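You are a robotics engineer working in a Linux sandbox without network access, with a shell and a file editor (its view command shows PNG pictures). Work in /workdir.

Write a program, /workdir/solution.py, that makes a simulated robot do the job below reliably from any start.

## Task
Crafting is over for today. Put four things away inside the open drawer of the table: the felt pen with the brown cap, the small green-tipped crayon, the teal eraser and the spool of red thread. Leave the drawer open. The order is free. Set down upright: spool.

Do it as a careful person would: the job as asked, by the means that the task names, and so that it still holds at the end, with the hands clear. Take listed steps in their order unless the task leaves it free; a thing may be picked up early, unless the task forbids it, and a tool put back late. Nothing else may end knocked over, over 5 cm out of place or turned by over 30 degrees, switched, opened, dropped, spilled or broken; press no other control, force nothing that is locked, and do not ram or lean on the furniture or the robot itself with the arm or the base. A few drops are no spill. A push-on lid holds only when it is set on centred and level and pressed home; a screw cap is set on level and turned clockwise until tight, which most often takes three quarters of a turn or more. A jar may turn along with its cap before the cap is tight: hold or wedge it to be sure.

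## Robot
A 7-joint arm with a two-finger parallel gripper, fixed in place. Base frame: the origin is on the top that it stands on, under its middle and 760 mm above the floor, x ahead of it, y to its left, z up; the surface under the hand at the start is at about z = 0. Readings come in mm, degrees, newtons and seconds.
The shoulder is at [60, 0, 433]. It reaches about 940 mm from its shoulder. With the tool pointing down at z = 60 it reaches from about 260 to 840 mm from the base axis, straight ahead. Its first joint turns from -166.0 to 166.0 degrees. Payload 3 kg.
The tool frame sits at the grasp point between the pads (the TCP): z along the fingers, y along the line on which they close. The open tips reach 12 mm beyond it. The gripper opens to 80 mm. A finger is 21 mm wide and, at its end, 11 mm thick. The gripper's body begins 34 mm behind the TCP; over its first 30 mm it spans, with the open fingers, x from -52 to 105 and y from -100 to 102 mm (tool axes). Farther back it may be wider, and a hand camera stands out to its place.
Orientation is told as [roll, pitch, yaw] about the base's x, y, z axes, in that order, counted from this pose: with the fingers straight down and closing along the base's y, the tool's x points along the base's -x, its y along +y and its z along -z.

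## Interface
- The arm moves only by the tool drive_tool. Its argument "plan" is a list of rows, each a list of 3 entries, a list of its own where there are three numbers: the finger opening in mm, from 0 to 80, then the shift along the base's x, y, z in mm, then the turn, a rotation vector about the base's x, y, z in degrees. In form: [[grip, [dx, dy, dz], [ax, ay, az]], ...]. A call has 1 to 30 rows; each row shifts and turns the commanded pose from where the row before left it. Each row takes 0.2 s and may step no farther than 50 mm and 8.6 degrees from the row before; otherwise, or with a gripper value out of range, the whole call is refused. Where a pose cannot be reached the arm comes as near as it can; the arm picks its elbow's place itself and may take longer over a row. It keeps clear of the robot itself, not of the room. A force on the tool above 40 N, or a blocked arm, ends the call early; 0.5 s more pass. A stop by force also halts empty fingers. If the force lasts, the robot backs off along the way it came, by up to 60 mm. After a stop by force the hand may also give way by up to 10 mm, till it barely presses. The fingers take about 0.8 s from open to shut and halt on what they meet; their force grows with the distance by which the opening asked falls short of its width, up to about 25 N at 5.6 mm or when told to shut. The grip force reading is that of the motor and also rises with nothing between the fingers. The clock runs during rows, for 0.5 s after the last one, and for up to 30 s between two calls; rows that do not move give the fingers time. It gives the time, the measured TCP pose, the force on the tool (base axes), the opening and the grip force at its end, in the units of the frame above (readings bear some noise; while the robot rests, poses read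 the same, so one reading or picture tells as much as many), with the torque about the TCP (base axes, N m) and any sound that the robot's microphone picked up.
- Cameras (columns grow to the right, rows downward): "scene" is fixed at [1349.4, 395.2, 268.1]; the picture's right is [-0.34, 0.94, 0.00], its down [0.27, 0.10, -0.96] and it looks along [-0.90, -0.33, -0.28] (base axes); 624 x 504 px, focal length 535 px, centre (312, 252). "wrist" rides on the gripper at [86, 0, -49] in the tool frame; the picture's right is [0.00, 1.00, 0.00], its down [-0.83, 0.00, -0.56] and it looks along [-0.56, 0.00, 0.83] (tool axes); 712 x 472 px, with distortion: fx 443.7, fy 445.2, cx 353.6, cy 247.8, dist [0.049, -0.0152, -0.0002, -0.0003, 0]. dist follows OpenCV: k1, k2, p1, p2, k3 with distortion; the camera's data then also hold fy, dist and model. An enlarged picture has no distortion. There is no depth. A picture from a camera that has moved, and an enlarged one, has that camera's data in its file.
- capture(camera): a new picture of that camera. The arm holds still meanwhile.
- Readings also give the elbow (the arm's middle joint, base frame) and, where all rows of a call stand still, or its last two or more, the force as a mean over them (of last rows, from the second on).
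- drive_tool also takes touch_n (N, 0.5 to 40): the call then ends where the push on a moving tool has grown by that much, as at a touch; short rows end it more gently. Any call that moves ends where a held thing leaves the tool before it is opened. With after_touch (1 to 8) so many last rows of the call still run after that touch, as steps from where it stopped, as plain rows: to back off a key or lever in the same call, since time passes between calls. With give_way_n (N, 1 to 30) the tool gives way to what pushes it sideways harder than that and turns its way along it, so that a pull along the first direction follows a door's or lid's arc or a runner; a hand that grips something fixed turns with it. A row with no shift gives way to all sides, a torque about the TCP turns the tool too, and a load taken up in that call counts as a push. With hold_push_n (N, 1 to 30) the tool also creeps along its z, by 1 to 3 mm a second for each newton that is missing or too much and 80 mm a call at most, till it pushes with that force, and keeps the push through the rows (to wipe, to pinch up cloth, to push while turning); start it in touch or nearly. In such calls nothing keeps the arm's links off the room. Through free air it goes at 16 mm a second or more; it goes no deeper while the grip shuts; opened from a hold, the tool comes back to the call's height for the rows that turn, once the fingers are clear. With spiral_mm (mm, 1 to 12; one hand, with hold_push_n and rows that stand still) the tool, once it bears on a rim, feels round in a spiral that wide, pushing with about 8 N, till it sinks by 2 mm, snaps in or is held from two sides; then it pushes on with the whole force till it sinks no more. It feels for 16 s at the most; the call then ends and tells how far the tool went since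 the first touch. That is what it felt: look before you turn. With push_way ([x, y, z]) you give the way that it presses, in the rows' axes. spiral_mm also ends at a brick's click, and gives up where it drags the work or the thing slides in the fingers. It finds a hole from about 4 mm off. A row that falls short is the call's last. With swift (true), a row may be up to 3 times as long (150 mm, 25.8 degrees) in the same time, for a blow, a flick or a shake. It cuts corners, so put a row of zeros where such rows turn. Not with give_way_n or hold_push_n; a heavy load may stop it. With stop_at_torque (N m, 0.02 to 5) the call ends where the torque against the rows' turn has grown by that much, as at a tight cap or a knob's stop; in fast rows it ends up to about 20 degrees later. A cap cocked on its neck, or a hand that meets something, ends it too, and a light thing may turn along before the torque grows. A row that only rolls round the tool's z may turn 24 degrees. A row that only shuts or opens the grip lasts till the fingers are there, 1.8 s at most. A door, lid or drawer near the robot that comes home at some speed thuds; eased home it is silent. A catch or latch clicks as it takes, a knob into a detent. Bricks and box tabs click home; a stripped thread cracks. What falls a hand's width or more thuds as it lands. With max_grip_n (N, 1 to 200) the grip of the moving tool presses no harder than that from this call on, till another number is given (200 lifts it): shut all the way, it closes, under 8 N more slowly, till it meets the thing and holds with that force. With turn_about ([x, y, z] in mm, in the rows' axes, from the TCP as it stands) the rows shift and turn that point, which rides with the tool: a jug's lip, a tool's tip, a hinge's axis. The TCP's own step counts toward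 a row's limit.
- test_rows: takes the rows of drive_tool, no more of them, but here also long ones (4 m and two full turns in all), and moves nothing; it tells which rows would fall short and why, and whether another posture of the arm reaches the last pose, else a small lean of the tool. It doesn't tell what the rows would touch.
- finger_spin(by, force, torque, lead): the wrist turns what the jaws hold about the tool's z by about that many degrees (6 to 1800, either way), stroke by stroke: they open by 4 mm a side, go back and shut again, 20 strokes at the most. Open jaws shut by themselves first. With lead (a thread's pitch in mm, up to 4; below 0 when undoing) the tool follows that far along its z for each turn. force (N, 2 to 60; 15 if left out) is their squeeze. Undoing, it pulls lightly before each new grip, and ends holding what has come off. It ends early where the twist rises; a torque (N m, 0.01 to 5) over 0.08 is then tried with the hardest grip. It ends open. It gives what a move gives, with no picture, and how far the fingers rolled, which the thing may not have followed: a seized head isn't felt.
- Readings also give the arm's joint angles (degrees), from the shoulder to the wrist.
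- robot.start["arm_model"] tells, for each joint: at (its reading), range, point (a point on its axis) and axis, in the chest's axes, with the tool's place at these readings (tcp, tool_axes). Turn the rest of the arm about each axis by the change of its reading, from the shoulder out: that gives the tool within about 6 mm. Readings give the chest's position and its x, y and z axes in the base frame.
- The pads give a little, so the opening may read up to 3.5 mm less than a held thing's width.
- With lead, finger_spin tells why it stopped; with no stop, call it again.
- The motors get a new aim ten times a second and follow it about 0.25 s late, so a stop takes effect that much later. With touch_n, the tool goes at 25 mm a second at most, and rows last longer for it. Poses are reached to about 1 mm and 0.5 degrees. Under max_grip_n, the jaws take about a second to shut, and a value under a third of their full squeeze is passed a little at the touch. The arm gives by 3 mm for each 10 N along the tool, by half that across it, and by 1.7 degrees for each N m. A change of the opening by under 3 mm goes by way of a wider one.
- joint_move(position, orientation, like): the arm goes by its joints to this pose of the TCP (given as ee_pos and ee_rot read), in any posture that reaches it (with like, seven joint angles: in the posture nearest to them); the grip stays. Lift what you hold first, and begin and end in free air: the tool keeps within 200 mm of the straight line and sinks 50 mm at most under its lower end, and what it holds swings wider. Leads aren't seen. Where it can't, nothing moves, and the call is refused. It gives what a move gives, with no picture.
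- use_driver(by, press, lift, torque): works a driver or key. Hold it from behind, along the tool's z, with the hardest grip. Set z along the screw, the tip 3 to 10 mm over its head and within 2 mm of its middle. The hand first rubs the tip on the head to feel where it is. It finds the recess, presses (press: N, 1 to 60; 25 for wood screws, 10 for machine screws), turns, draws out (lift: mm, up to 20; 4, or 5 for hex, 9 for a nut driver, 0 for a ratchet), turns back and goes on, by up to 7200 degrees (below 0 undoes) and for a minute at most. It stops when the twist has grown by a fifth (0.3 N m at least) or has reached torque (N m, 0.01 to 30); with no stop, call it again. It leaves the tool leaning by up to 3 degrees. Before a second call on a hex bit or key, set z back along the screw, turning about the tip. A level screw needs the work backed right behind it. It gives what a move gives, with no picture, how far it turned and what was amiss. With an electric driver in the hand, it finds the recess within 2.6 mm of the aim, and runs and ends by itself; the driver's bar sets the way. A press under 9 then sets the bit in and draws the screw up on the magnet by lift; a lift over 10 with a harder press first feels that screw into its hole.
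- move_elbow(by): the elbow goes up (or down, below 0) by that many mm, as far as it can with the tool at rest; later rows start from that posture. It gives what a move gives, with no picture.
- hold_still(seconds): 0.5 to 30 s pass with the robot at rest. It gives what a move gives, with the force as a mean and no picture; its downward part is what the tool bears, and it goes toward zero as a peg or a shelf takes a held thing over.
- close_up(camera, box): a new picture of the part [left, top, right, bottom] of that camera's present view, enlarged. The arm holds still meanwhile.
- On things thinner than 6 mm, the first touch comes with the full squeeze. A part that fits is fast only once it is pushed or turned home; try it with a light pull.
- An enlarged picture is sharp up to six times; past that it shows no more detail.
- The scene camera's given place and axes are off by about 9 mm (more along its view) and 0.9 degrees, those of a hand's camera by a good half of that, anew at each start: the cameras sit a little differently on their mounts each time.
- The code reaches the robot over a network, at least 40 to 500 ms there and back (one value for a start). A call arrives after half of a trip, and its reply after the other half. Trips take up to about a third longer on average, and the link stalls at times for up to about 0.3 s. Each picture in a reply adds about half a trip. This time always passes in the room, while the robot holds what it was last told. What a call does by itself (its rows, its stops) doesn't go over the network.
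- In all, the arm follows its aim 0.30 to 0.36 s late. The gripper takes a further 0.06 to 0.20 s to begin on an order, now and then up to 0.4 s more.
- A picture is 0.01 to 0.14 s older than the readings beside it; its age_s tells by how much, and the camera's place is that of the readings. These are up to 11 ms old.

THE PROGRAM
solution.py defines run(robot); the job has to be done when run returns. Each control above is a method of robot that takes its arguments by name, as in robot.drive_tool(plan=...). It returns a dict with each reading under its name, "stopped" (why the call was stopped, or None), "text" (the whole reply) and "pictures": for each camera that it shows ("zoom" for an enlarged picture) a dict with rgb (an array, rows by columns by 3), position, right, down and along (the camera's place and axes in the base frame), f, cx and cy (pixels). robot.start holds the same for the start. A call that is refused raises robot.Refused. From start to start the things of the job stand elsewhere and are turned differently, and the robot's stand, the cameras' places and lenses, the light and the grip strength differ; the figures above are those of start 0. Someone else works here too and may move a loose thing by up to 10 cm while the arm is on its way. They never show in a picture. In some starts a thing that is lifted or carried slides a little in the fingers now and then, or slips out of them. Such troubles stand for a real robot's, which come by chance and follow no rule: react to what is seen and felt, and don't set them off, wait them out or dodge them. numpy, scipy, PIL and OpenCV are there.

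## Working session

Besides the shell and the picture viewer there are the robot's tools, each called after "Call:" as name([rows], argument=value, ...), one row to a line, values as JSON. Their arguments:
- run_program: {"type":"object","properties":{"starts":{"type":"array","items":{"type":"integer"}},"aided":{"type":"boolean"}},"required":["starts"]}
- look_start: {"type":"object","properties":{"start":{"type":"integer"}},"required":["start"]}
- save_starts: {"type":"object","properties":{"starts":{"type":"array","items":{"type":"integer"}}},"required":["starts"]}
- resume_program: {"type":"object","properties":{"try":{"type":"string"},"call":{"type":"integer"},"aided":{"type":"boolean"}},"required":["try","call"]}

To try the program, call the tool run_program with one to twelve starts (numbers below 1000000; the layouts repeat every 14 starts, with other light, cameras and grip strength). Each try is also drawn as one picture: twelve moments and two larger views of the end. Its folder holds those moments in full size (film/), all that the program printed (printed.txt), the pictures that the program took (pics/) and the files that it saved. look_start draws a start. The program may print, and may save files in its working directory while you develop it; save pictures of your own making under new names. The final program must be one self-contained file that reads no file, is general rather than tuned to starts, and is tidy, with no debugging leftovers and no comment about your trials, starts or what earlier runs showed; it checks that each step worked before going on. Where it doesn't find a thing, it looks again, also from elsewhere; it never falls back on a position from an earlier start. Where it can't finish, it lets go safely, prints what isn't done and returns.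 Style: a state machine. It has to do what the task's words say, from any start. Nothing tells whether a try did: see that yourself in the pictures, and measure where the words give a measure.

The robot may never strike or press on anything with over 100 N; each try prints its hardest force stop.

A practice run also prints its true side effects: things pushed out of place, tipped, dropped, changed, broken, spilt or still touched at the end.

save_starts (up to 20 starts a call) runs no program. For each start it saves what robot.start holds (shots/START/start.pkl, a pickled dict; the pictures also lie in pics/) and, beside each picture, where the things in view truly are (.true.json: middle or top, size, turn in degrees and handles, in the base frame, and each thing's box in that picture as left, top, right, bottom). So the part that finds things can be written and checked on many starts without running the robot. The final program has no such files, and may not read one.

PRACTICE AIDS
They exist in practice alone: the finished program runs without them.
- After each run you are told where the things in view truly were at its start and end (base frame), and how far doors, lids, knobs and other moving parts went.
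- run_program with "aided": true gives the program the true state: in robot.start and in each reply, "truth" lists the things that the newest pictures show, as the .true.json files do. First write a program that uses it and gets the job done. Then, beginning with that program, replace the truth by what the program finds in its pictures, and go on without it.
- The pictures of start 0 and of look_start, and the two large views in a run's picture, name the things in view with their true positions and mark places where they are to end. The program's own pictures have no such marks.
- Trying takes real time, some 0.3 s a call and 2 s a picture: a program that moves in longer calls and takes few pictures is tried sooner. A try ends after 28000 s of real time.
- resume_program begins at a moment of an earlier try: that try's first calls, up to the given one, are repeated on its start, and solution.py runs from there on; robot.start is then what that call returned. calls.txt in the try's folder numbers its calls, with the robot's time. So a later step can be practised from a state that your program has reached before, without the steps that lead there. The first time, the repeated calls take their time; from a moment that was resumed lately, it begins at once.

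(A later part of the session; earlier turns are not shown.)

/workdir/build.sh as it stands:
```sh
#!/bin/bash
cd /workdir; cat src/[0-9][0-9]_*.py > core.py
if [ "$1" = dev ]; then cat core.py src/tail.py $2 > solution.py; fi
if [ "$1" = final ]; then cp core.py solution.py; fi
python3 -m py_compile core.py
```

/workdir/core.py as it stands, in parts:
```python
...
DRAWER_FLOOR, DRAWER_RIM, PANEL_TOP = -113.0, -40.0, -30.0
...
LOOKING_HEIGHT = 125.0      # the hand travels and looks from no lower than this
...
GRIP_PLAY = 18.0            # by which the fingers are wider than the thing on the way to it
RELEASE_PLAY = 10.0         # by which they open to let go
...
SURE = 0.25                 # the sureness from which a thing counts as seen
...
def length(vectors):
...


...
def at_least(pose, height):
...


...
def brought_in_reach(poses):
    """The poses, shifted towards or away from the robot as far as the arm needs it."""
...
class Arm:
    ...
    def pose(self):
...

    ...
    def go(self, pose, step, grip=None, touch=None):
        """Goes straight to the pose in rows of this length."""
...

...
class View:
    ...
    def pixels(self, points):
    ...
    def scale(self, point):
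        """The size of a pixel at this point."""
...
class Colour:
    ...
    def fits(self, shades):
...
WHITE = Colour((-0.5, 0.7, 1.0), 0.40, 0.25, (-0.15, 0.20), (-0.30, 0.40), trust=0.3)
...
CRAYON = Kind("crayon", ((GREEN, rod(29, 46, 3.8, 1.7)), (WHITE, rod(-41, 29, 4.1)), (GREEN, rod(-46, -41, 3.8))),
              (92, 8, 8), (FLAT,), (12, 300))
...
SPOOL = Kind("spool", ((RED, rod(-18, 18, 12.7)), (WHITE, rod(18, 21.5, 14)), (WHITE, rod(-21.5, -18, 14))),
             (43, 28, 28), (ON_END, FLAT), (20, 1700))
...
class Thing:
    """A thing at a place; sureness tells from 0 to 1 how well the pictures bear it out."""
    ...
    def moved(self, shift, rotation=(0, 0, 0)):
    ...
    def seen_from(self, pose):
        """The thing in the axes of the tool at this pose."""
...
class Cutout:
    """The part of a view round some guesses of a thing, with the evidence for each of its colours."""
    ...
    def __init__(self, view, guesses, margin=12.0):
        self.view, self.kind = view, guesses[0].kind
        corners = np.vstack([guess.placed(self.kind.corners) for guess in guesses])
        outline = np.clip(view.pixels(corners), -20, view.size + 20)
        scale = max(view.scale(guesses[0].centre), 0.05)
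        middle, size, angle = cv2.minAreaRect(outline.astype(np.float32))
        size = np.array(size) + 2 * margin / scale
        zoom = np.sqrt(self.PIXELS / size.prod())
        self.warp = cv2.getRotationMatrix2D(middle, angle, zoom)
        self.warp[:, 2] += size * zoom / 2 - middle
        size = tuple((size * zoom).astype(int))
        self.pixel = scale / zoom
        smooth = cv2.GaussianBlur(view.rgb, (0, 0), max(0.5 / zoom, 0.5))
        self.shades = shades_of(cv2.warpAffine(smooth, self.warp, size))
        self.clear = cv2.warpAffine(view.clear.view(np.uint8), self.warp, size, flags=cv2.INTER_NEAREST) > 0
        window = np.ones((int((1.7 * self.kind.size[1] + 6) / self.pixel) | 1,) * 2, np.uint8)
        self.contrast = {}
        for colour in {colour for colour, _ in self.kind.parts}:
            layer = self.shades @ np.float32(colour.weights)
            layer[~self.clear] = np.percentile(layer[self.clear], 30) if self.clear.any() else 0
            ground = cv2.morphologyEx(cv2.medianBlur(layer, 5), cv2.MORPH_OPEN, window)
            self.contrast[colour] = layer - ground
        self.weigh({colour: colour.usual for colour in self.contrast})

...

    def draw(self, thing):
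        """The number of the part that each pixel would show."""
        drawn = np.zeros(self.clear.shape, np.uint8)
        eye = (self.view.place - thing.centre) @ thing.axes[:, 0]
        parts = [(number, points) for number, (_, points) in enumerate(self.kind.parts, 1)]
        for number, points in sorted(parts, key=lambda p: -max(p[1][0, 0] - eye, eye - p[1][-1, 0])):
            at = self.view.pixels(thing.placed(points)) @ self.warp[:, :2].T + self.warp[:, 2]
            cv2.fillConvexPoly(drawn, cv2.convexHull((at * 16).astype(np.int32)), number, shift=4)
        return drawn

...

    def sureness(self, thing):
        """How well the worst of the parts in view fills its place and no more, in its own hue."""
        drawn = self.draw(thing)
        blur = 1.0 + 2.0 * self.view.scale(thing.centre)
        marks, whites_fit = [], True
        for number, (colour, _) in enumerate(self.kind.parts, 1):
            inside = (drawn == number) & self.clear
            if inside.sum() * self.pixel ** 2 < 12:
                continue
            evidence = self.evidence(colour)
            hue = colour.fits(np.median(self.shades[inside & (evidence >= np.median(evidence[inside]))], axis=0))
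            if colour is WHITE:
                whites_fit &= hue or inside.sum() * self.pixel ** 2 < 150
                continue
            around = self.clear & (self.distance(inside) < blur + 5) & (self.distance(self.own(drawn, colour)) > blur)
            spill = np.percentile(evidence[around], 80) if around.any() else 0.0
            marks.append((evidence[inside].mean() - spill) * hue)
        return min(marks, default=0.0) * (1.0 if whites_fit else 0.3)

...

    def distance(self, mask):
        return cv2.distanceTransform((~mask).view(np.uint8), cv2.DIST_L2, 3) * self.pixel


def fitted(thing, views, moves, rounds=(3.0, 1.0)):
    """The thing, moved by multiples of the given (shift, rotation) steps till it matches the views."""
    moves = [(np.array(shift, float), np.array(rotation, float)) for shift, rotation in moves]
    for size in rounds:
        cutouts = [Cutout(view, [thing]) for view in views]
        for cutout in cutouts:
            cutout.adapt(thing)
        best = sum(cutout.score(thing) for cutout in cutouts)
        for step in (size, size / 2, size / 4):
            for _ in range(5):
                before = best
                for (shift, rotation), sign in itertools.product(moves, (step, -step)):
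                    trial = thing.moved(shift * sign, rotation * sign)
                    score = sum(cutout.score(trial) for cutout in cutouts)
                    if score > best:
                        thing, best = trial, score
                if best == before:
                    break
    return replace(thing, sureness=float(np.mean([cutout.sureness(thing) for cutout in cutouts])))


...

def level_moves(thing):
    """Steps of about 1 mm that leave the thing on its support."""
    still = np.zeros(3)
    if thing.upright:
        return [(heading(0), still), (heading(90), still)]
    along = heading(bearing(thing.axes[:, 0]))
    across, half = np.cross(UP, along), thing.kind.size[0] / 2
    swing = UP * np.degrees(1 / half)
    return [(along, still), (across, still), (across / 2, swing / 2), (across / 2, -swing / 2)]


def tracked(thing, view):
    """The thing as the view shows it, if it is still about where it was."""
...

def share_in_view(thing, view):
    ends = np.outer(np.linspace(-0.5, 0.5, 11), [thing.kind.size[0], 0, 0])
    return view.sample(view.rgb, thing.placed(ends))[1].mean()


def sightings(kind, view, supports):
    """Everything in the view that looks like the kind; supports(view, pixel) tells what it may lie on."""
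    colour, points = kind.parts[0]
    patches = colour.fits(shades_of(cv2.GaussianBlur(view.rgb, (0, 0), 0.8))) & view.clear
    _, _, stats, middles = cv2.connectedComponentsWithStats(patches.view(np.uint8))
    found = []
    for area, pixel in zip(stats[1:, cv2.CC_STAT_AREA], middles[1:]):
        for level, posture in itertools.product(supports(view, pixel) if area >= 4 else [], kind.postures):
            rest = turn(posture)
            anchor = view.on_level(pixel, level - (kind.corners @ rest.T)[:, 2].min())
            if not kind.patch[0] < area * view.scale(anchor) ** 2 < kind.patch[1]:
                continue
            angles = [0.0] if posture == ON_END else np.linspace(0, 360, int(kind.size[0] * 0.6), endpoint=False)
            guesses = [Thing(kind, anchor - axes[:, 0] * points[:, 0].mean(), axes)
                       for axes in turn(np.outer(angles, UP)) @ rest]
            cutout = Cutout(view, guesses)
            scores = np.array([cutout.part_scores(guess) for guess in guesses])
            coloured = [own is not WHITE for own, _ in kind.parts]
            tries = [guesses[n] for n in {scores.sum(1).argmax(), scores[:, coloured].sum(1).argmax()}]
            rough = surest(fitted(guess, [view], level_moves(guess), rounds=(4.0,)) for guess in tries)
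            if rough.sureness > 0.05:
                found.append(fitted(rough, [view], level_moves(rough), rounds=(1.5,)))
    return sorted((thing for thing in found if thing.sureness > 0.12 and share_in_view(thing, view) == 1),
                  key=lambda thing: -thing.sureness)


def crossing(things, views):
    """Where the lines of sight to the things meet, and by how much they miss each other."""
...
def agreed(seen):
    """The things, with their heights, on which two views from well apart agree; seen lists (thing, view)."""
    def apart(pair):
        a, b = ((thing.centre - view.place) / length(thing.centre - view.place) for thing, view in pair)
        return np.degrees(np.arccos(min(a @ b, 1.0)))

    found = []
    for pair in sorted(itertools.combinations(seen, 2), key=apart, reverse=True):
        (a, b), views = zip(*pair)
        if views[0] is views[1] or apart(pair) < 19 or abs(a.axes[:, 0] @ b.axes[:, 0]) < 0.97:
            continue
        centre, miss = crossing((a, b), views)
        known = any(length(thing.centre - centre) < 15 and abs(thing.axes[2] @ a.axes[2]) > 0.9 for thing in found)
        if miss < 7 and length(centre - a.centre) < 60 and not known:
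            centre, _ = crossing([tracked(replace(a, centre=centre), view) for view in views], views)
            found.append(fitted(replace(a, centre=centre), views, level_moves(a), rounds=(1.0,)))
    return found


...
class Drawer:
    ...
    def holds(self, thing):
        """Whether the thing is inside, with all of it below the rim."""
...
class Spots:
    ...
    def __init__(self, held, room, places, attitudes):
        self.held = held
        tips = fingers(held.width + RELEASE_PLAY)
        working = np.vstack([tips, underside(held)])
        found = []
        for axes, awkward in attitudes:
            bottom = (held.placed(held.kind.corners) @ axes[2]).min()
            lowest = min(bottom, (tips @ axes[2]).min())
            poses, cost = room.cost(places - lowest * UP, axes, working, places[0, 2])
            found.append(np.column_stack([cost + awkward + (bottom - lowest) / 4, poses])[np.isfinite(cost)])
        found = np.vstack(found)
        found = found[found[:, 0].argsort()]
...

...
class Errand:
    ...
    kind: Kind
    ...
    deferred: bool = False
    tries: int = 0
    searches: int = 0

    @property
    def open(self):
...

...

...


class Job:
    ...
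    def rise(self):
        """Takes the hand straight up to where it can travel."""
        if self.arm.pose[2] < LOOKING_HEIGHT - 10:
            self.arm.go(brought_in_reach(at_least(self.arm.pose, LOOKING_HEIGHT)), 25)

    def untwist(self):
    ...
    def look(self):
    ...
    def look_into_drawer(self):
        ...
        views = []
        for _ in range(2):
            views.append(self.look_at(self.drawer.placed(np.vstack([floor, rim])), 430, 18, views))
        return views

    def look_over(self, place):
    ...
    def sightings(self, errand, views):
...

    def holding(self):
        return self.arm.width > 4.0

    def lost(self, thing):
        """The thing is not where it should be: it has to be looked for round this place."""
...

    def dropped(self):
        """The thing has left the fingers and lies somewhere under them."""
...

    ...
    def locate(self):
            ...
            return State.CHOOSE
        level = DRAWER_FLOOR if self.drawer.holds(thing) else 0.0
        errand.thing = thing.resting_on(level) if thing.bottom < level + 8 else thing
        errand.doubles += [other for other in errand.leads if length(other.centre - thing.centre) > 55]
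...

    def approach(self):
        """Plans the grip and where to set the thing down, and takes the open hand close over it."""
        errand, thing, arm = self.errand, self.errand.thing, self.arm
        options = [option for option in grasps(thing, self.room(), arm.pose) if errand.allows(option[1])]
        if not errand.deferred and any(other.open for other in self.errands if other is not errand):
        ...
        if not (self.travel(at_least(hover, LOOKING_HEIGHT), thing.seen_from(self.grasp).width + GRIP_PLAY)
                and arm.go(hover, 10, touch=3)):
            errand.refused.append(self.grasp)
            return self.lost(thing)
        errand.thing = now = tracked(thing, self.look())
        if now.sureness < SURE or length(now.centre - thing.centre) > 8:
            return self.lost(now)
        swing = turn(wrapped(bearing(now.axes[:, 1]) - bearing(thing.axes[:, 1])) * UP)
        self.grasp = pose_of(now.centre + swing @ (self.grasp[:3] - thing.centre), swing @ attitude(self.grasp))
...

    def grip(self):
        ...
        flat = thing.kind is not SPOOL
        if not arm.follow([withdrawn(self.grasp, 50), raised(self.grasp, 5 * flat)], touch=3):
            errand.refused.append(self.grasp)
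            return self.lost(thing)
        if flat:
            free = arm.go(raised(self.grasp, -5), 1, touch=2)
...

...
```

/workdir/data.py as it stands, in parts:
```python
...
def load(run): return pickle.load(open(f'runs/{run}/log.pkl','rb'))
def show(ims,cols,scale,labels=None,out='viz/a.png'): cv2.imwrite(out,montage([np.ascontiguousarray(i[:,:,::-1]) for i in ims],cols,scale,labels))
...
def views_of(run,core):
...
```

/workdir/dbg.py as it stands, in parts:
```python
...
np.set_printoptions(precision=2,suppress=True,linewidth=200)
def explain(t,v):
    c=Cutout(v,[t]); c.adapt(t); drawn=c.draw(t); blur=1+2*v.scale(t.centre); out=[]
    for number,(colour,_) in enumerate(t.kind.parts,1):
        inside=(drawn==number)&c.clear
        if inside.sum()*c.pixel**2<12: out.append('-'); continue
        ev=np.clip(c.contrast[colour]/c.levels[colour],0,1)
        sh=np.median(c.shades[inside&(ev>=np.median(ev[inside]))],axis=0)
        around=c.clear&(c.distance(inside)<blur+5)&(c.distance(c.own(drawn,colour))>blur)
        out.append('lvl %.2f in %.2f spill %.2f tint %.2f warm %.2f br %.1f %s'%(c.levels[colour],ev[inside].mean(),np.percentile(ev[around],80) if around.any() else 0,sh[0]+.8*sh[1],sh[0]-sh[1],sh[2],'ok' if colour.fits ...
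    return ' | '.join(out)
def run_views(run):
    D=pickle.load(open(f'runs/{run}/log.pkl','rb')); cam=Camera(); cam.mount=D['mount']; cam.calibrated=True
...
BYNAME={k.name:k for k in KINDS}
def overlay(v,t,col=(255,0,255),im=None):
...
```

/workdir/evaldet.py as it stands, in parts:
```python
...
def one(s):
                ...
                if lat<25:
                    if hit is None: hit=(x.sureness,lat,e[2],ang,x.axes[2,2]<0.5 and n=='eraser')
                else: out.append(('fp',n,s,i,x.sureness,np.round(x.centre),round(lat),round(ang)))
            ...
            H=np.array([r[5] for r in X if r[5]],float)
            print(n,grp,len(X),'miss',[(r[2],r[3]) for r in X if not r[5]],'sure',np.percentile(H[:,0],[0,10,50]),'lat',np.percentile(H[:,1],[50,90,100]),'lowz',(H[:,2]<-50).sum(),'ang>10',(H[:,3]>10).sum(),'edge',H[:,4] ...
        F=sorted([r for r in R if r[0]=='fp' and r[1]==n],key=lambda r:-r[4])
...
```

```bash
cd /workdir; cat > ed.py <<'E'
def sub(path,old,new):
    s=open(path).read(); assert s.count(old)==1,(path,old,s.count(old)); open(path,'w').write(s.replace(old,new))
def between(path,a,b,new):
    s=open(path).read(); i=s.index(a); j=s.index(b,i); open(path,'w').write(s[:i]+new+s[j:])
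H,A,C,T,D,P,J=('src/%s.py'%n for n in '10_head 20_arm 30_camera 40_things 50_drawer 60_plan 70_job'.split())
E
python3 - <<'E'
from ed import *
between(T,"        self.contrast = {}\n","    def draw(self","""        self.colours, contrasts = [colour for colour, _ in self.kind.parts], {}
        for colour in set(self.colours):
            layer = self.shades @ np.float32(colour.weights)
            layer[~self.clear] = np.percentile(layer[self.clear], 30) if self.clear.any() else 0
            contrasts[colour] = layer - cv2.morphologyEx(cv2.medianBlur(layer, 5), cv2.MORPH_OPEN, window)
        self.contrasts = [contrasts[colour] for colour in self.colours]
        self.weigh([colour.usual for colour in self.colours])

    def weigh(self, levels):
        \"\"\"Sets the contrast that counts as full evidence for each part.\"\"\"
        self.evidence = [np.clip(contrast / level, 0, 1) for contrast, level in zip(self.contrasts, levels)]
        self.gains = np.array([(colour.trust * (evidence - 0.5) * self.clear).ravel()
                               for colour, evidence in zip(self.colours, self.evidence)])

    def adapt(self, thing):
        \"\"\"Measures by how much each part stands out here.\"\"\"
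        self.weigh([max(np.percentile(contrast[inside], 75), colour.faint) if inside.any() else colour.usual
                    for colour, contrast, inside in zip(self.colours, self.contrasts, self.masks(thing))])

""")
between(T,"    def sureness(self, thing):","    def distance(self","""    def masks(self, thing):
        \"\"\"For each part, the pixels in clear view that would show it.\"\"\"
        drawn = self.draw(thing)
        return [(drawn == number + 1) & self.clear for number in range(len(self.colours))]

    def area(self, mask):
        return mask.sum() * self.pixel ** 2

    def sureness(self, thing):
        \"\"\"How well the worst of the coloured parts fills its place and no more, in its own hue.

        White parts have a lesser say, since glare looks like them.
        \"\"\"
        blur = 1.0 + 2.0 * self.view.scale(thing.centre)
        marks, whiteness, whites_fit = [], 0.0, True
        for colour, evidence, inside in zip(self.colours, self.evidence, self.masks(thing)):
            if self.area(inside) < 12:
                continue
            hue = colour.fits(np.median(self.shades[inside & (evidence >= np.median(evidence[inside]))], axis=0))
            if colour is not WHITE:
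                away = self.distance(inside)
                around = self.clear & (away > blur) & (away < blur + 5)
                spill = np.percentile(evidence[around], 80) if around.any() else 0.0
                marks.append((evidence[inside].mean() - spill) * hue)
            elif self.area(inside) > 150:
                whiteness, whites_fit = evidence[inside].mean() - 0.6, whites_fit and hue
        return min(marks, default=0.0) * (1 + whiteness / 3) * (1.0 if whites_fit else 0.3)

""")
sub(T,'''def share_in_view(''','''def shows_colour(thing, view):
    """Whether enough of the thing's coloured parts is in the view to tell if it is there."""
    cutout = Cutout(view, [thing])
    return any(colour is not WHITE and cutout.area(inside) > 40 + 3 * thing.kind.size[1]
               for colour, inside in zip(cutout.colours, cutout.masks(thing)))


def alike(a, b):
    """Whether two things are at about one place in one posture, if perhaps end for end."""
    return (length(a.centre - b.centre) < 25 and abs(a.axes[:, 0] @ b.axes[:, 0]) > 0.9
            and abs(a.axes[2] @ b.axes[2]) > 0.9)


def distinct(things):
    """The things, the surest first, without those that are like a surer one."""
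    things = sorted(things, key=lambda thing: -thing.sureness)
    return [thing for number, thing in enumerate(things) if not any(alike(thing, other) for other in things[:number])]


def share_in_view(''')
sub(T,'''    return sorted((thing for thing in found if thing.sureness > 0.12 and share_in_view(thing, view) == 1),
                  key=lambda thing: -thing.sureness)
''','''    return distinct(thing for thing in found if thing.sureness > 0.12 and share_in_view(thing, view) == 1)
''')
sub(T,'''        if views[0] is views[1] or apart(pair) < 19 or abs(a.axes[:, 0] @ b.axes[:, 0]) < 0.97:
            continue
        centre, miss = crossing((a, b), views)
        known = any(length(thing.centre - centre) < 15 and abs(thing.axes[2] @ a.axes[2]) > 0.9 for thing in found)
''','''        parallel = a.axes[:, 0] @ b.axes[:, 0]
        if views[0] is views[1] or apart(pair) < 19 or (abs(parallel) if a.kind is SPOOL else parallel) < 0.97:
            continue
        centre, miss = crossing((a, b), views)
        known = any(alike(thing, replace(a, centre=centre)) for thing in found)
''')
sub(T,'''def level_moves(''','''def level_moves(''')
E
cat > /tmp/fix.py <<'E'
s=open('dbg.py').read()
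i=s.index('def explain'); j=s.index('def run_views')
s=s[:i]+'''def explain(t,v):
    c=Cutout(v,[t]); c.adapt(t); blur=1+2*v.scale(t.centre); out=[]
    for colour,ev,con,inside in zip(c.colours,c.evidence,c.contrasts,c.masks(t)):
        if c.area(inside)<12: out.append('-'); continue
        sh=np.median(c.shades[inside&(ev>=np.median(ev[inside]))],axis=0)
        d=c.distance(inside); around=c.clear&(d<blur+5)&(d>blur)
        out.append('A %d lvl %.2f in %.2f spill %.2f tint %.2f warm %.2f br %.1f %s'%(c.area(inside),np.percentile(con[inside],75),ev[inside].mean(),np.percentile(ev[around],80) if around.any() else 0,sh[0]+.8*sh[1],sh[0]-sh[1],sh[2],'ok' if colour.fits(sh) else 'HUE'))
    return ' | '.join(out)
'''+s[j:]
open('dbg.py','w').write(s)
s=open('evaldet.py').read()
s=s.replace("x.axes[2,2]<0.5 and n=='eraser')","x.axes[2,2]<0.5 and n=='eraser',x.axes[:,0]@tt.axes[:,0]<0)").replace("'edge',H[:,4].sum(),","'edge',H[:,4].sum(),'flip',H[:,5].sum(),")
open('evaldet.py','w').write(s)
E
python3 /tmp/fix.py; ./build.sh; python3 evaldet.py
```

```text
pen survey 27 miss [] sure [0.64 0.67 0.74] lat [1.57 2.48 3.41] lowz 0 ang>10 0 edge 0.0 flip 0.0 t 0.26
pen close 12 miss [] sure [0.62 0.7  0.71] lat [2.93 3.96 4.85] lowz 0 ang>10 0 edge 0.0 flip 0.0 t 0.16
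   fp 0 []
crayon survey 45 miss [(3, 1)] sure [0.35 0.57 0.66] lat [ 1.09  2.31 10.95] lowz 0 ang>10 0 edge 0.0 flip 1.0 t 0.96
crayon close 42 miss [] sure [0.29 0.55 0.67] lat [0.96 2.1  7.62] lowz 0 ang>10 0 edge 0.0 flip 1.0 t 0.53
   fp 31 [(11, 0, 0.82, 52), (4, 6, 0.43, 53), (13, 9, 0.41, 6), (0, 9, 0.41, 71), (13, 7, 0.41, 6), (7, 7, 0.41, 25), (9, 7, 0.41, 71), (5, 9, 0.4, 14)]
eraser survey 36 miss [] sure [0.58 0.68 0.75] lat [1.44 2.34 3.28] lowz 0 ang>10 0 edge 12.0 flip 0.0 t 0.27
eraser close 45 miss [(7, 14), (8, 14)] sure [0.59 0.66 0.8 ] lat [ 1.05  1.67 17.21] lowz 0 ang>10 1 edge 1.0 flip 1.0 t 0.26
   fp 10 [(13, 9, 0.58, 76), (13, 6, 0.57, 88), (7, 6, 0.5, 7), (13, 6, 0.47, 62), (6, 7, 0.41, 11), (9, 6, 0.4, 79), (1, 10, 0.19, 88), (13, 8, 0.18, 80)]
spool survey 44 miss [(3, 2), (4, 3), (4, 4)] sure [0.6  0.64 0.69] lat [1.32 2.15 2.55] lowz 0 ang>10 0 edge 0.0 flip 0.0 t 0.34
spool close 43 miss [(0, 17), (1, 13), (5, 13), (6, 15), (8, 11), (11, 17), (13, 11)] sure [0.6  0.66 0.72] lat [1.1  1.97 2.93] lowz 0 ang>10 0 edge 0.0 flip 0.0 t 0.22
   fp 168 [(9, 7, 0.89, 90), (8, 9, 0.88, 90), (1, 9, 0.88, 90), (5, 7, 0.88, 90), (9, 9, 0.87, 90), (5, 9, 0.87, 90), (4, 9, 0.87, 90), (1, 10, 0.86, 90)]
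131.63232707977295
```

```bash
cd /workdir; python3 - <<'E'
from dbg import *
R=pickle.load(open('det.pkl','rb'))
ims=[];lab=[]
def crop(v,c,im,h=70):
    p=np.int32(v.pixels(c)); im=cv2.copyMakeBorder(im,h,h,h,h,cv2.BORDER_CONSTANT); p=np.clip(p,0,v.size-1)
    return cv2.resize(im[p[1]:p[1]+2*h,p[0]:p[0]+2*h],(210,210),interpolation=cv2.INTER_CUBIC)
F=sorted([r for r in R if r[0]=='fp' and r[1]=='crayon'],key=lambda r:-r[4])[:14]+sorted([r for r in R if r[0]=='fp' and r[1]=='eraser'],key=lambda r:-r[4])[:7]
cache={}
def V(s):
    if s not in cache: cache[s]=views_of(f'007_start{s}',core)[1]
    return cache[s]
for r in F:
    v=V(r[2])[r[3]]; ims.append(crop(v,r[5],v.rgb)); lab.append(f'{r[1][:2]} {r[2]},{r[3]} {r[4]:.2f}')
for r in [r for r in R if r[0]=='tp' and (not r[5] or r[5][5] or r[5][1]>6)][:21]:
    v=V(r[2])[r[3]]; ims.append(crop(v,r[7],v.rgb)); lab.append(f'{r[1][:2]} {r[2]},{r[3]} '+('miss' if not r[5] else 'flip' if r[5][5] else 'off'))
show(ims,7,1,lab)
E
```

```text
(no output)
```

View /workdir/viz/a.png

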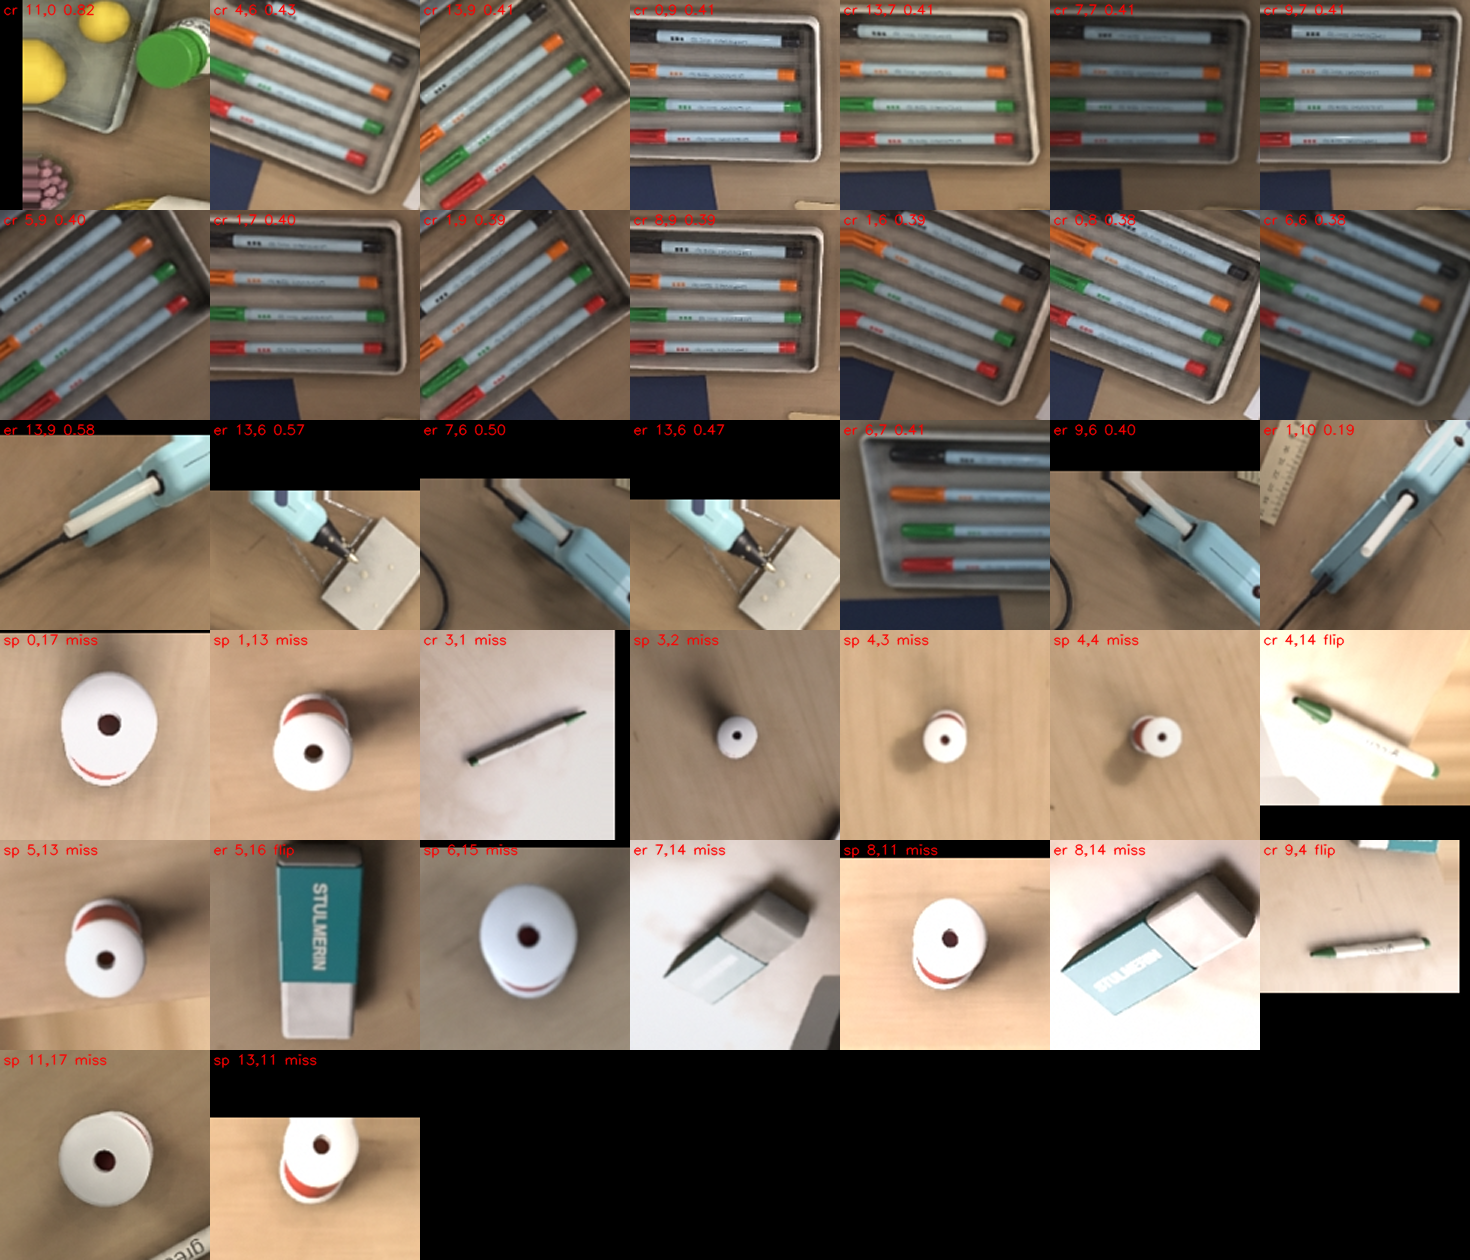

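```bash
cd /workdir; python3 - <<'E'
from ed import *
between(T,"        blur = 1.0 + 2.0 * self.view.scale(thing.centre)\n        marks","    def distance(self","""        blur = 1.0 + 2.0 * self.view.scale(thing.centre)
        slid = zip(*(self.masks(thing.moved(side * (blur + 5) * thing.axes[:, 0])) for side in (-1, 1)))
        marks, whiteness, whites_fit = [], 0.0, True
        for colour, evidence, inside, (back, forth) in zip(self.colours, self.evidence, self.masks(thing), slid):
            if self.area(inside) < 12:
                continue
            hue = colour.fits(np.median(self.shades[inside & (evidence >= np.median(evidence[inside]))], axis=0))
            if colour is not WHITE:
                away = self.distance(inside)
                around = self.clear & (away > blur) & (away < blur + 5)
                spills = [np.percentile(evidence[zone], share) for zone, share in
                          ((around, 80), (around & back, 30), (around & forth, 30)) if self.area(zone) > 8]
                marks.append((evidence[inside].mean() - max(spills, default=0.0)) * hue)
            elif self.area(inside) > 150:
                whiteness, whites_fit = evidence[inside].mean() - 0.6, whites_fit and hue
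        return min(marks, default=0.0) * (1 + whiteness / 3) * (1.0 if whites_fit else 0.3)

""")
E
./build.sh; python3 evaldet.py; python3 - <<'E'
from dbg import *
L,V=views_of('007_start11',core); v=V[0]
S=sightings(CRAYON,v,lambda v,p:[0.])
im=v.rgb.copy()
for t in S: print(t.centre,t.sureness,explain(t,v)); overlay(v,t,im=im)
show([im],1,1.5)
E
```

```text
pen survey 27 miss [] sure [0.64 0.67 0.74] lat [1.57 2.48 3.41] lowz 0 ang>10 0 edge 0.0 flip 0.0 t 0.26
pen close 12 miss [] sure [0.38 0.42 0.52] lat [2.93 3.96 4.85] lowz 0 ang>10 0 edge 0.0 flip 0.0 t 0.17
   fp 0 []
crayon survey 45 miss [(3, 1)] sure [0.28 0.57 0.66] lat [ 1.09  2.31 10.95] lowz 0 ang>10 0 edge 0.0 flip 1.0 t 0.98
crayon close 42 miss [] sure [0.29 0.54 0.67] lat [0.96 2.1  7.62] lowz 0 ang>10 0 edge 0.0 flip 1.0 t 0.63
   fp 8 [(11, 0, 0.82, 52), (4, 9, 0.31, 53), (6, 9, 0.3, 80), (9, 8, 0.29, 71), (5, 9, 0.29, 14), (13, 9, 0.27, 6), (5, 8, 0.27, 14), (7, 8, 0.23, 25)]
eraser survey 36 miss [] sure [0.5  0.59 0.65] lat [ 1.44  2.53 20.08] lowz 0 ang>10 1 edge 22.0 flip 2.0 t 0.27
eraser close 45 miss [(7, 14), (8, 14)] sure [0.52 0.61 0.7 ] lat [ 1.2   2.06 19.62] lowz 0 ang>10 1 edge 17.0 flip 2.0 t 0.29
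   fp 8 [(7, 6, 0.5, 7), (13, 6, 0.47, 62), (6, 7, 0.41, 11), (13, 9, 0.22, 76), (13, 8, 0.18, 80), (1, 10, 0.15, 88), (1, 8, 0.14, 90), (1, 10, 0.14, 82)]
spool survey 44 miss [(3, 2), (4, 3), (4, 4)] sure [0.6  0.64 0.69] lat [1.32 2.15 2.55] lowz 0 ang>10 0 edge 0.0 flip 0.0 t 0.36
spool close 43 miss [(0, 17), (1, 13), (5, 13), (6, 15), (8, 11), (11, 17), (13, 11)] sure [0.6  0.66 0.72] lat [1.1  1.97 2.93] lowz 0 ang>10 0 edge 0.0 flip 0.0 t 0.23
   fp 168 [(9, 7, 0.89, 90), (8, 9, 0.88, 90), (1, 9, 0.88, 90), (5, 7, 0.88, 90), (9, 9, 0.87, 90), (5, 9, 0.87, 90), (4, 9, 0.87, 90), (1, 10, 0.86, 90)]
140.72404646873474
[217.71 587.45   4.1 ] 0.8197019696235657 A 79 lvl 0.01 in 0.05 spill 0.14 tint 0.01 warm 0.44 br 4.7 HUE | A 592 lvl 0.10 in 0.28 spill 0.88 tint -0.10 warm 0.11 br 4.9 ok | A 72 lvl 0.01 in 0.04 spill 0.21 tint -1.09 warm 0.26 br 4.6 ok
```

```bash
cd /workdir; python3 - <<'E'
from ed import *
between(T,"        blur = 1.0 + 2.0 * self.view.scale(thing.centre)\n        slid","    def distance(self","""        blur = 1.0 + 2.0 * self.view.scale(thing.centre)
        outside = self.draw(thing) == 0
        past_ends = [outside & (self.draw(thing.moved(side * (blur + 5) * thing.axes[:, 0])) > 0) for side in (-1, 1)]
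        marks, whiteness, whites_fit = [], 0.0, True
        for colour, evidence, inside in zip(self.colours, self.evidence, self.masks(thing)):
            if self.area(inside) < 12:
                continue
            hue = colour.fits(np.median(self.shades[inside & (evidence >= np.median(evidence[inside]))], axis=0))
            if colour is not WHITE:
                away = self.distance(inside)
                around = self.clear & (away > blur) & (away < blur + 5)
                zones = [(around, 80)] + [(around & past, 30) for past in past_ends]
                spill = max((np.percentile(evidence[zone], share) for zone, share in zones if self.area(zone) > 8), default=0)
                marks.append((evidence[inside].mean() - spill) * hue)
            elif self.area(inside) > 150:
                whiteness, whites_fit = evidence[inside].mean() - 0.6, whites_fit and hue
        return min(marks, default=0.0) * (1 + whiteness / 3) * (1.0 if whites_fit else 0.3)

""")
sub(T,'''        cutouts = [Cutout(view, [thing]) for view in views]
        for cutout in cutouts:
            cutout.adapt(thing)
''','''        cutouts = [Cutout(view, [thing]).adapted(thing) for view in views]
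''')
sub(T,"float(np.mean([cutout.sureness(thing) for cutout in cutouts])))","float(np.mean([Cutout(view, [thing]).adapted(thing).sureness(thing) for view in views])))")
sub(T,'''    def adapt(self, thing):
        """Measures by how much each part stands out here."""''','''    def adapted(self, thing):
        """The cutout, weighed by how much each part stands out here."""''')
sub(T,'''zip(self.colours, self.contrasts, self.masks(thing))])
''','''zip(self.colours, self.contrasts, self.masks(thing))])
        return self
''')
E
sed -i 's/c.adapt(t)/c.adapted(t)/' dbg.py; ./build.sh; python3 evaldet.py; python3 - <<'E'
from dbg import *
R=pickle.load(open('det.pkl','rb'))
ims=[];lab=[]
for r in sorted([r for r in R if r[0]=='fp' and r[1]=='crayon'],key=lambda r:-r[4])[:6]:
    v=views_of(f'007_start{r[2]}',core)[1][r[3]]
    t=min(sightings(CRAYON,v,lambda v,p:[0.]),key=lambda t:length(t.centre-r[5])); print(r[2:4],t.sureness,explain(t,v))
    p=np.int32(v.pixels(t.centre)); ims.append(cv2.resize(cv2.copyMakeBorder(overlay(v,t),80,80,80,80,0)[p[1]:p[1]+160,p[0]:p[0]+160],(480,480),interpolation=cv2.INTER_CUBIC))
show(ims,3,1)
E
```

```text
pen survey 27 miss [] sure [0.64 0.67 0.74] lat [1.57 2.48 3.41] lowz 0 ang>10 0 edge 0.0 flip 0.0 t 0.34
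pen close 12 miss [] sure [0.38 0.42 0.49] lat [2.93 3.96 4.85] lowz 0 ang>10 0 edge 0.0 flip 0.0 t 0.21
   fp 0 []
crayon survey 45 miss [] sure [0.31 0.56 0.66] lat [ 1.1   2.6  10.95] lowz 0 ang>10 0 edge 0.0 flip 2.0 t 1.23
crayon close 42 miss [] sure [0.27 0.52 0.67] lat [ 0.96  2.1  12.39] lowz 0 ang>10 0 edge 0.0 flip 2.0 t 0.76
   fp 14 [(6, 8, 0.32, 79), (9, 8, 0.3, 71), (8, 8, 0.28, 63), (6, 9, 0.27, 80), (7, 8, 0.27, 25), (5, 8, 0.27, 14), (4, 9, 0.27, 53), (5, 9, 0.26, 14)]
eraser survey 36 miss [] sure [0.57 0.68 0.75] lat [1.47 2.34 3.28] lowz 0 ang>10 0 edge 13.0 flip 0.0 t 0.38
eraser close 45 miss [(7, 14), (8, 14)] sure [0.59 0.66 0.79] lat [1.05 1.67 4.51] lowz 0 ang>10 1 edge 1.0 flip 0.0 t 0.37
   fp 8 [(13, 6, 0.47, 62), (1, 10, 0.43, 82), (6, 7, 0.43, 11), (9, 6, 0.32, 79), (13, 8, 0.18, 80), (1, 8, 0.14, 90), (5, 8, 0.14, 74), (1, 9, 0.12, 87)]
spool survey 44 miss [(3, 2), (4, 3), (4, 4)] sure [0.6  0.64 0.69] lat [1.32 2.15 2.55] lowz 0 ang>10 0 edge 0.0 flip 0.0 t 0.47
spool close 43 miss [(0, 17), (1, 13), (5, 13), (6, 15), (8, 11), (11, 17), (13, 11)] sure [0.59 0.64 0.72] lat [1.1  1.97 2.93] lowz 0 ang>10 0 edge 0.0 flip 0.0 t 0.30
   fp 174 [(9, 7, 0.89, 90), (8, 9, 0.88, 90), (1, 9, 0.88, 90), (5, 7, 0.88, 90), (9, 9, 0.87, 90), (5, 9, 0.87, 90), (4, 9, 0.86, 90), (6, 7, 0.86, 90)]
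175.8511712551117
(6, 8) 0.32096800208091736 A 103 lvl 0.22 in 0.65 spill 0.32 tint -0.22 warm -0.24 br 4.7 ok | A 620 lvl 0.56 in 0.78 spill 0.60 tint -0.09 warm -0.25 br 4.9 ok | A 41 lvl 0.99 in 0.85 spill 0.24 tint -1.00 warm -0.24 br 4.2 ok
(9, 8) 0.3029218018054962 A 114 lvl 0.22 in 0.62 spill 0.27 tint -0.22 warm -0.16 br 5.0 ok | A 630 lvl 0.73 in 0.84 spill 0.41 tint -0.07 warm -0.16 br 5.1 ok | A 41 lvl 1.00 in 0.92 spill 0.17 tint -0.99 warm -0.15 br 4.5 ok
(8, 8) 0.27532297372817993 A 99 lvl 0.26 in 0.58 spill 0.27 tint -0.23 warm -0.14 br 5.0 ok | A 647 lvl 0.67 in 0.82 spill 0.40 tint -0.05 warm -0.14 br 5.2 ok | A 60 lvl 1.08 in 0.88 spill 0.17 tint -1.06 warm -0.13 br 4.4 ok
(6, 9) 0.27289944887161255 A 114 lvl 0.21 in 0.68 spill 0.34 tint -0.23 warm -0.23 br 4.7 ok | A 709 lvl 0.57 in 0.80 spill 0.26 tint -0.09 warm -0.26 br 4.8 ok | A 49 lvl 1.02 in 0.88 spill 0.28 tint -1.06 warm -0.27 br 4.1 ok
(7, 8) 0.2685464322566986 A 112 lvl 0.22 in 0.66 spill 0.31 tint -0.22 warm -0.15 br 4.6 ok | A 623 lvl 0.72 in 0.85 spill 0.37 tint -0.08 warm -0.18 br 4.8 ok | A 41 lvl 1.04 in 0.87 spill 0.21 tint -1.03 warm -0.17 br 4.1 ok
(5, 8) 0.26618072390556335 A 103 lvl 0.23 in 0.64 spill 0.31 tint -0.20 warm -0.18 br 4.6 ok | A 620 lvl 0.61 in 0.79 spill 0.47 tint -0.06 warm -0.19 br 4.9 ok | A 41 lvl 1.07 in 0.85 spill 0.30 tint -1.05 warm -0.18 br 4.1 ok
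```

View /workdir/viz/a.png

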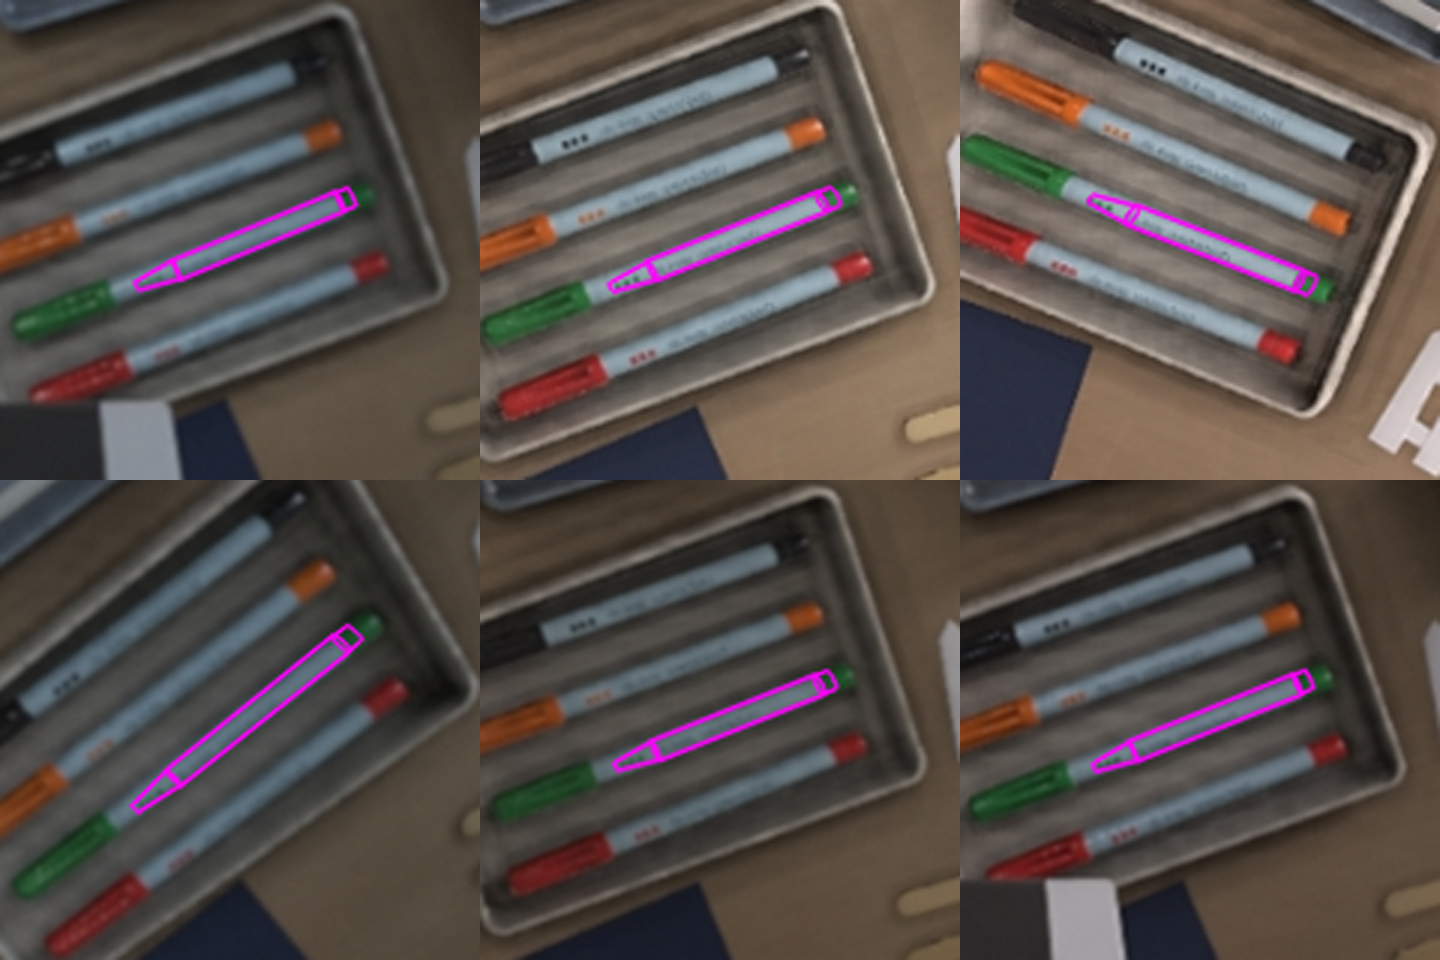

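```bash
cd /workdir; python3 - <<'E'
from ed import *
between(T,'''        self.weigh([max(np.percentile(contrast[inside], 75)''','''        return self
''','''        levels = [(colour, max(np.percentile(contrast[inside], 75), colour.faint) if inside.any() else 0.0)
                  for colour, contrast, inside in zip(self.colours, self.contrasts, self.masks(thing))]
        self.weigh([max(level, 0.6 * max(most for other, most in levels if other is colour)) or colour.usual
                    for colour, level in levels])
''')
sub(T,'''        """The cutout, weighed by how much each part stands out here."""''','''        """The cutout, weighed by how much each part stands out here; parts of one colour cannot differ much."""''')
sub(J,'''        errand.thing = now = tracked(thing, self.look())
        if now.sureness < SURE or length(now.centre - thing.centre) > 8:
            return self.lost(now)
''','''        now = self.checked(thing)
        if now is None:
            return self.missed()
        errand.thing = now
''')
sub(J,'''                and arm.go(hover, 10, touch=3)):
            errand.refused.append(self.grasp)
            return self.lost(thing)
''','''                and arm.go(hover, 10, touch=3)):
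            return self.missed()
''')
sub(J,'''touch=3):
            errand.refused.append(self.grasp)
            return self.lost(thing)
''','''touch=3):
            return self.missed()
''')
sub(J,'''        now = tracked(thing, self.look())
        if now.sureness < SURE / 2 or abs(now.seen_from(arm.pose).centre[1]) > GRIP_PLAY / 3:
            return self.lost(thing)
''','''        if self.checked(thing) is None:
            return self.missed()
''')
sub(J,'''+ RELEASE_PLAY)
            return self.lost(thing)
''','''+ RELEASE_PLAY)
            return self.missed()
''')
sub(J,'''        errand, thing, arm = self.errand, self.errand.thing, self.arm
        flat =''','''        thing, arm = self.errand.thing, self.arm
        flat =''')
sub(J,'''    def holding(self):''','''    def checked(self, thing):
        """The thing as a new view shows it, as it was if the view cannot tell, or None if it has gone."""
        view = self.look()
        now = tracked(thing, view)
        if now.sureness > SURE / 2 and length(now.centre - thing.centre) < 7:
            return now
        return thing if self.errand.steady > 1 or not shows_colour(thing, view) else None

    def holding(self):''')
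sub(J,'''    def dropped(self):''','''    def missed(self):
        """The grasp came to nothing: the thing is looked for again, and then taken in another way."""
        self.errand.refused.append(self.grasp)
        return self.lost(self.errand.thing)

    def dropped(self):''')
sub(J,'''    tries: int = 0
''','''    tries: int = 0
    steady: int = 0                                 # missed grasps after which it still was in the same place
''')
sub(J,'''        level = DRAWER_FLOOR if self.drawer.holds(thing) else 0.0
''','''        errand.steady = errand.steady + 1 if errand.refused and length(thing.centre - lead.centre) < 5 else 0
        level = DRAWER_FLOOR if self.drawer.holds(thing) else 0.0
''')
sub(J,'''        if self.arm.pose[2] < LOOKING_HEIGHT - 10:
            self.arm.go(brought_in_reach(at_least(self.arm.pose, LOOKING_HEIGHT)), 25)
''','''        for _ in range(2):
            if self.arm.pose[2] < LOOKING_HEIGHT - 10:
                self.arm.go(brought_in_reach(at_least(self.arm.pose, LOOKING_HEIGHT)), 25)
''')
E
./build.sh dev; python3 evaldet.py; python3 - <<'E'
from dbg import *
import glob
for run in sorted(glob.glob('runs/01[14]_*')):
    L,V,D=run_views(run[5:]); out=[]
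    for i,r in enumerate(L):
        if r['tag'] in('grip','approach') and r['thing']:
            t=Thing(BYNAME[r['kind']],*r['thing']); n=tracked(t,V[i]); s=shows_colour(t,V[i])
            if n.sureness<0.35 or length(n.centre-t.centre)>4 or not s: out.append('%d %s %s s%.2f d%.0f %s'%(i,r['tag'][:2],r['kind'][:2],n.sureness,length(n.centre-t.centre),'' if s else 'HID'))
    print(run,out[:8])
E
```

```text
pen survey 27 miss [] sure [0.64 0.67 0.74] lat [1.57 2.48 3.41] lowz 0 ang>10 0 edge 0.0 flip 0.0 t 0.25
pen close 12 miss [] sure [0.38 0.42 0.49] lat [2.93 3.96 4.85] lowz 0 ang>10 0 edge 0.0 flip 0.0 t 0.15
   fp 0 []
crayon survey 45 miss [] sure [0.22 0.48 0.65] lat [ 1.1   2.77 11.27] lowz 0 ang>10 0 edge 0.0 flip 3.0 t 0.95
crayon close 42 miss [] sure [0.25 0.47 0.67] lat [ 0.96  2.1  12.39] lowz 0 ang>10 0 edge 0.0 flip 2.0 t 0.51
   fp 11 [(2, 0, 0.19, 13), (4, 6, 0.17, 54), (9, 7, 0.17, 72), (1, 7, 0.15, 65), (7, 7, 0.14, 25), (9, 8, 0.14, 71), (4, 9, 0.14, 53), (8, 8, 0.13, 64)]
eraser survey 36 miss [] sure [0.57 0.68 0.75] lat [1.47 2.34 3.28] lowz 0 ang>10 0 edge 13.0 flip 0.0 t 0.28
eraser close 45 miss [(7, 14), (8, 14)] sure [0.59 0.66 0.79] lat [1.05 1.67 4.51] lowz 0 ang>10 1 edge 1.0 flip 0.0 t 0.26
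   fp 8 [(13, 6, 0.47, 62), (1, 10, 0.43, 82), (6, 7, 0.43, 11), (9, 6, 0.32, 79), (13, 8, 0.18, 80), (1, 8, 0.14, 90), (5, 8, 0.14, 74), (1, 9, 0.12, 87)]
spool survey 44 miss [(3, 2), (4, 3), (4, 4)] sure [0.6  0.63 0.69] lat [1.32 2.15 2.55] lowz 0 ang>10 0 edge 0.0 flip 0.0 t 0.36
spool close 43 miss [(0, 17), (1, 13), (5, 13), (6, 15), (8, 11), (11, 17), (13, 11)] sure [0.59 0.64 0.72] lat [1.1  1.97 2.93] lowz 0 ang>10 0 edge 0.0 flip 0.0 t 0.22
   fp 174 [(9, 7, 0.89, 90), (8, 9, 0.88, 90), (1, 9, 0.88, 90), (5, 7, 0.88, 90), (9, 9, 0.87, 90), (5, 9, 0.87, 90), (4, 9, 0.86, 90), (6, 7, 0.86, 90)]
132.85453009605408
runs/011_start0 ['16 gr fe s0.24 d0 ']
runs/011_start11 ['27 gr er s0.00 d41 ', '46 gr sp s0.85 d4 ', '54 ap cr s0.21 d2 ']
runs/011_start13 ['49 gr cr s0.00 d19 ', '71 gr sp s0.91 d5 ']
runs/011_start2 ['16 gr fe s0.31 d2 ', '37 gr sp s0.90 d5 ', '46 gr cr s0.58 d5 ']
runs/011_start7 ['45 gr er s-0.13 d55 ', '49 gr er s0.61 d12 ']
runs/011_start8 ['16 gr fe s0.33 d0 ', '24 ap cr s0.28 d2 ']
runs/014_start10 ['32 gr er s0.00 d16 HID', '36 gr er s0.00 d12 HID', '40 gr er s0.00 d13 HID', '44 gr er s0.00 d13 HID', '48 gr er s0.00 d13 HID', '52 gr er s0.00 d13 HID', '56 gr er s0.00 d12 HID', '60 gr er s0.00 d13 HID']
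runs/014_start11 ['26 gr er s0.63 d13 ', '40 ap sp s-0.48 d39 ', '44 gr sp s0.88 d5 ']
runs/014_start12 ['23 ap cr s0.31 d2 ', '47 ap cr s0.31 d2 ', '60 gr er s0.72 d12 ', '68 gr sp s0.86 d5 ']
runs/014_start13 ['29 gr cr s0.90 d4 ']
runs/014_start7 ['19 gr fe s0.35 d0 ', '50 gr er s0.65 d13 ', '58 gr sp s0.00 d40 ']
runs/014_start8 ['21 gr fe s0.21 d1 ', '37 gr er s0.70 d12 ', '50 gr sp s0.00 d13 HID', '54 gr sp s0.00 d13 HID', '58 gr sp s0.00 d12 HID', '62 gr sp s0.00 d35 HID', '66 gr sp s0.00 d12 HID', '70 gr sp s0.00 d13 HID']
```

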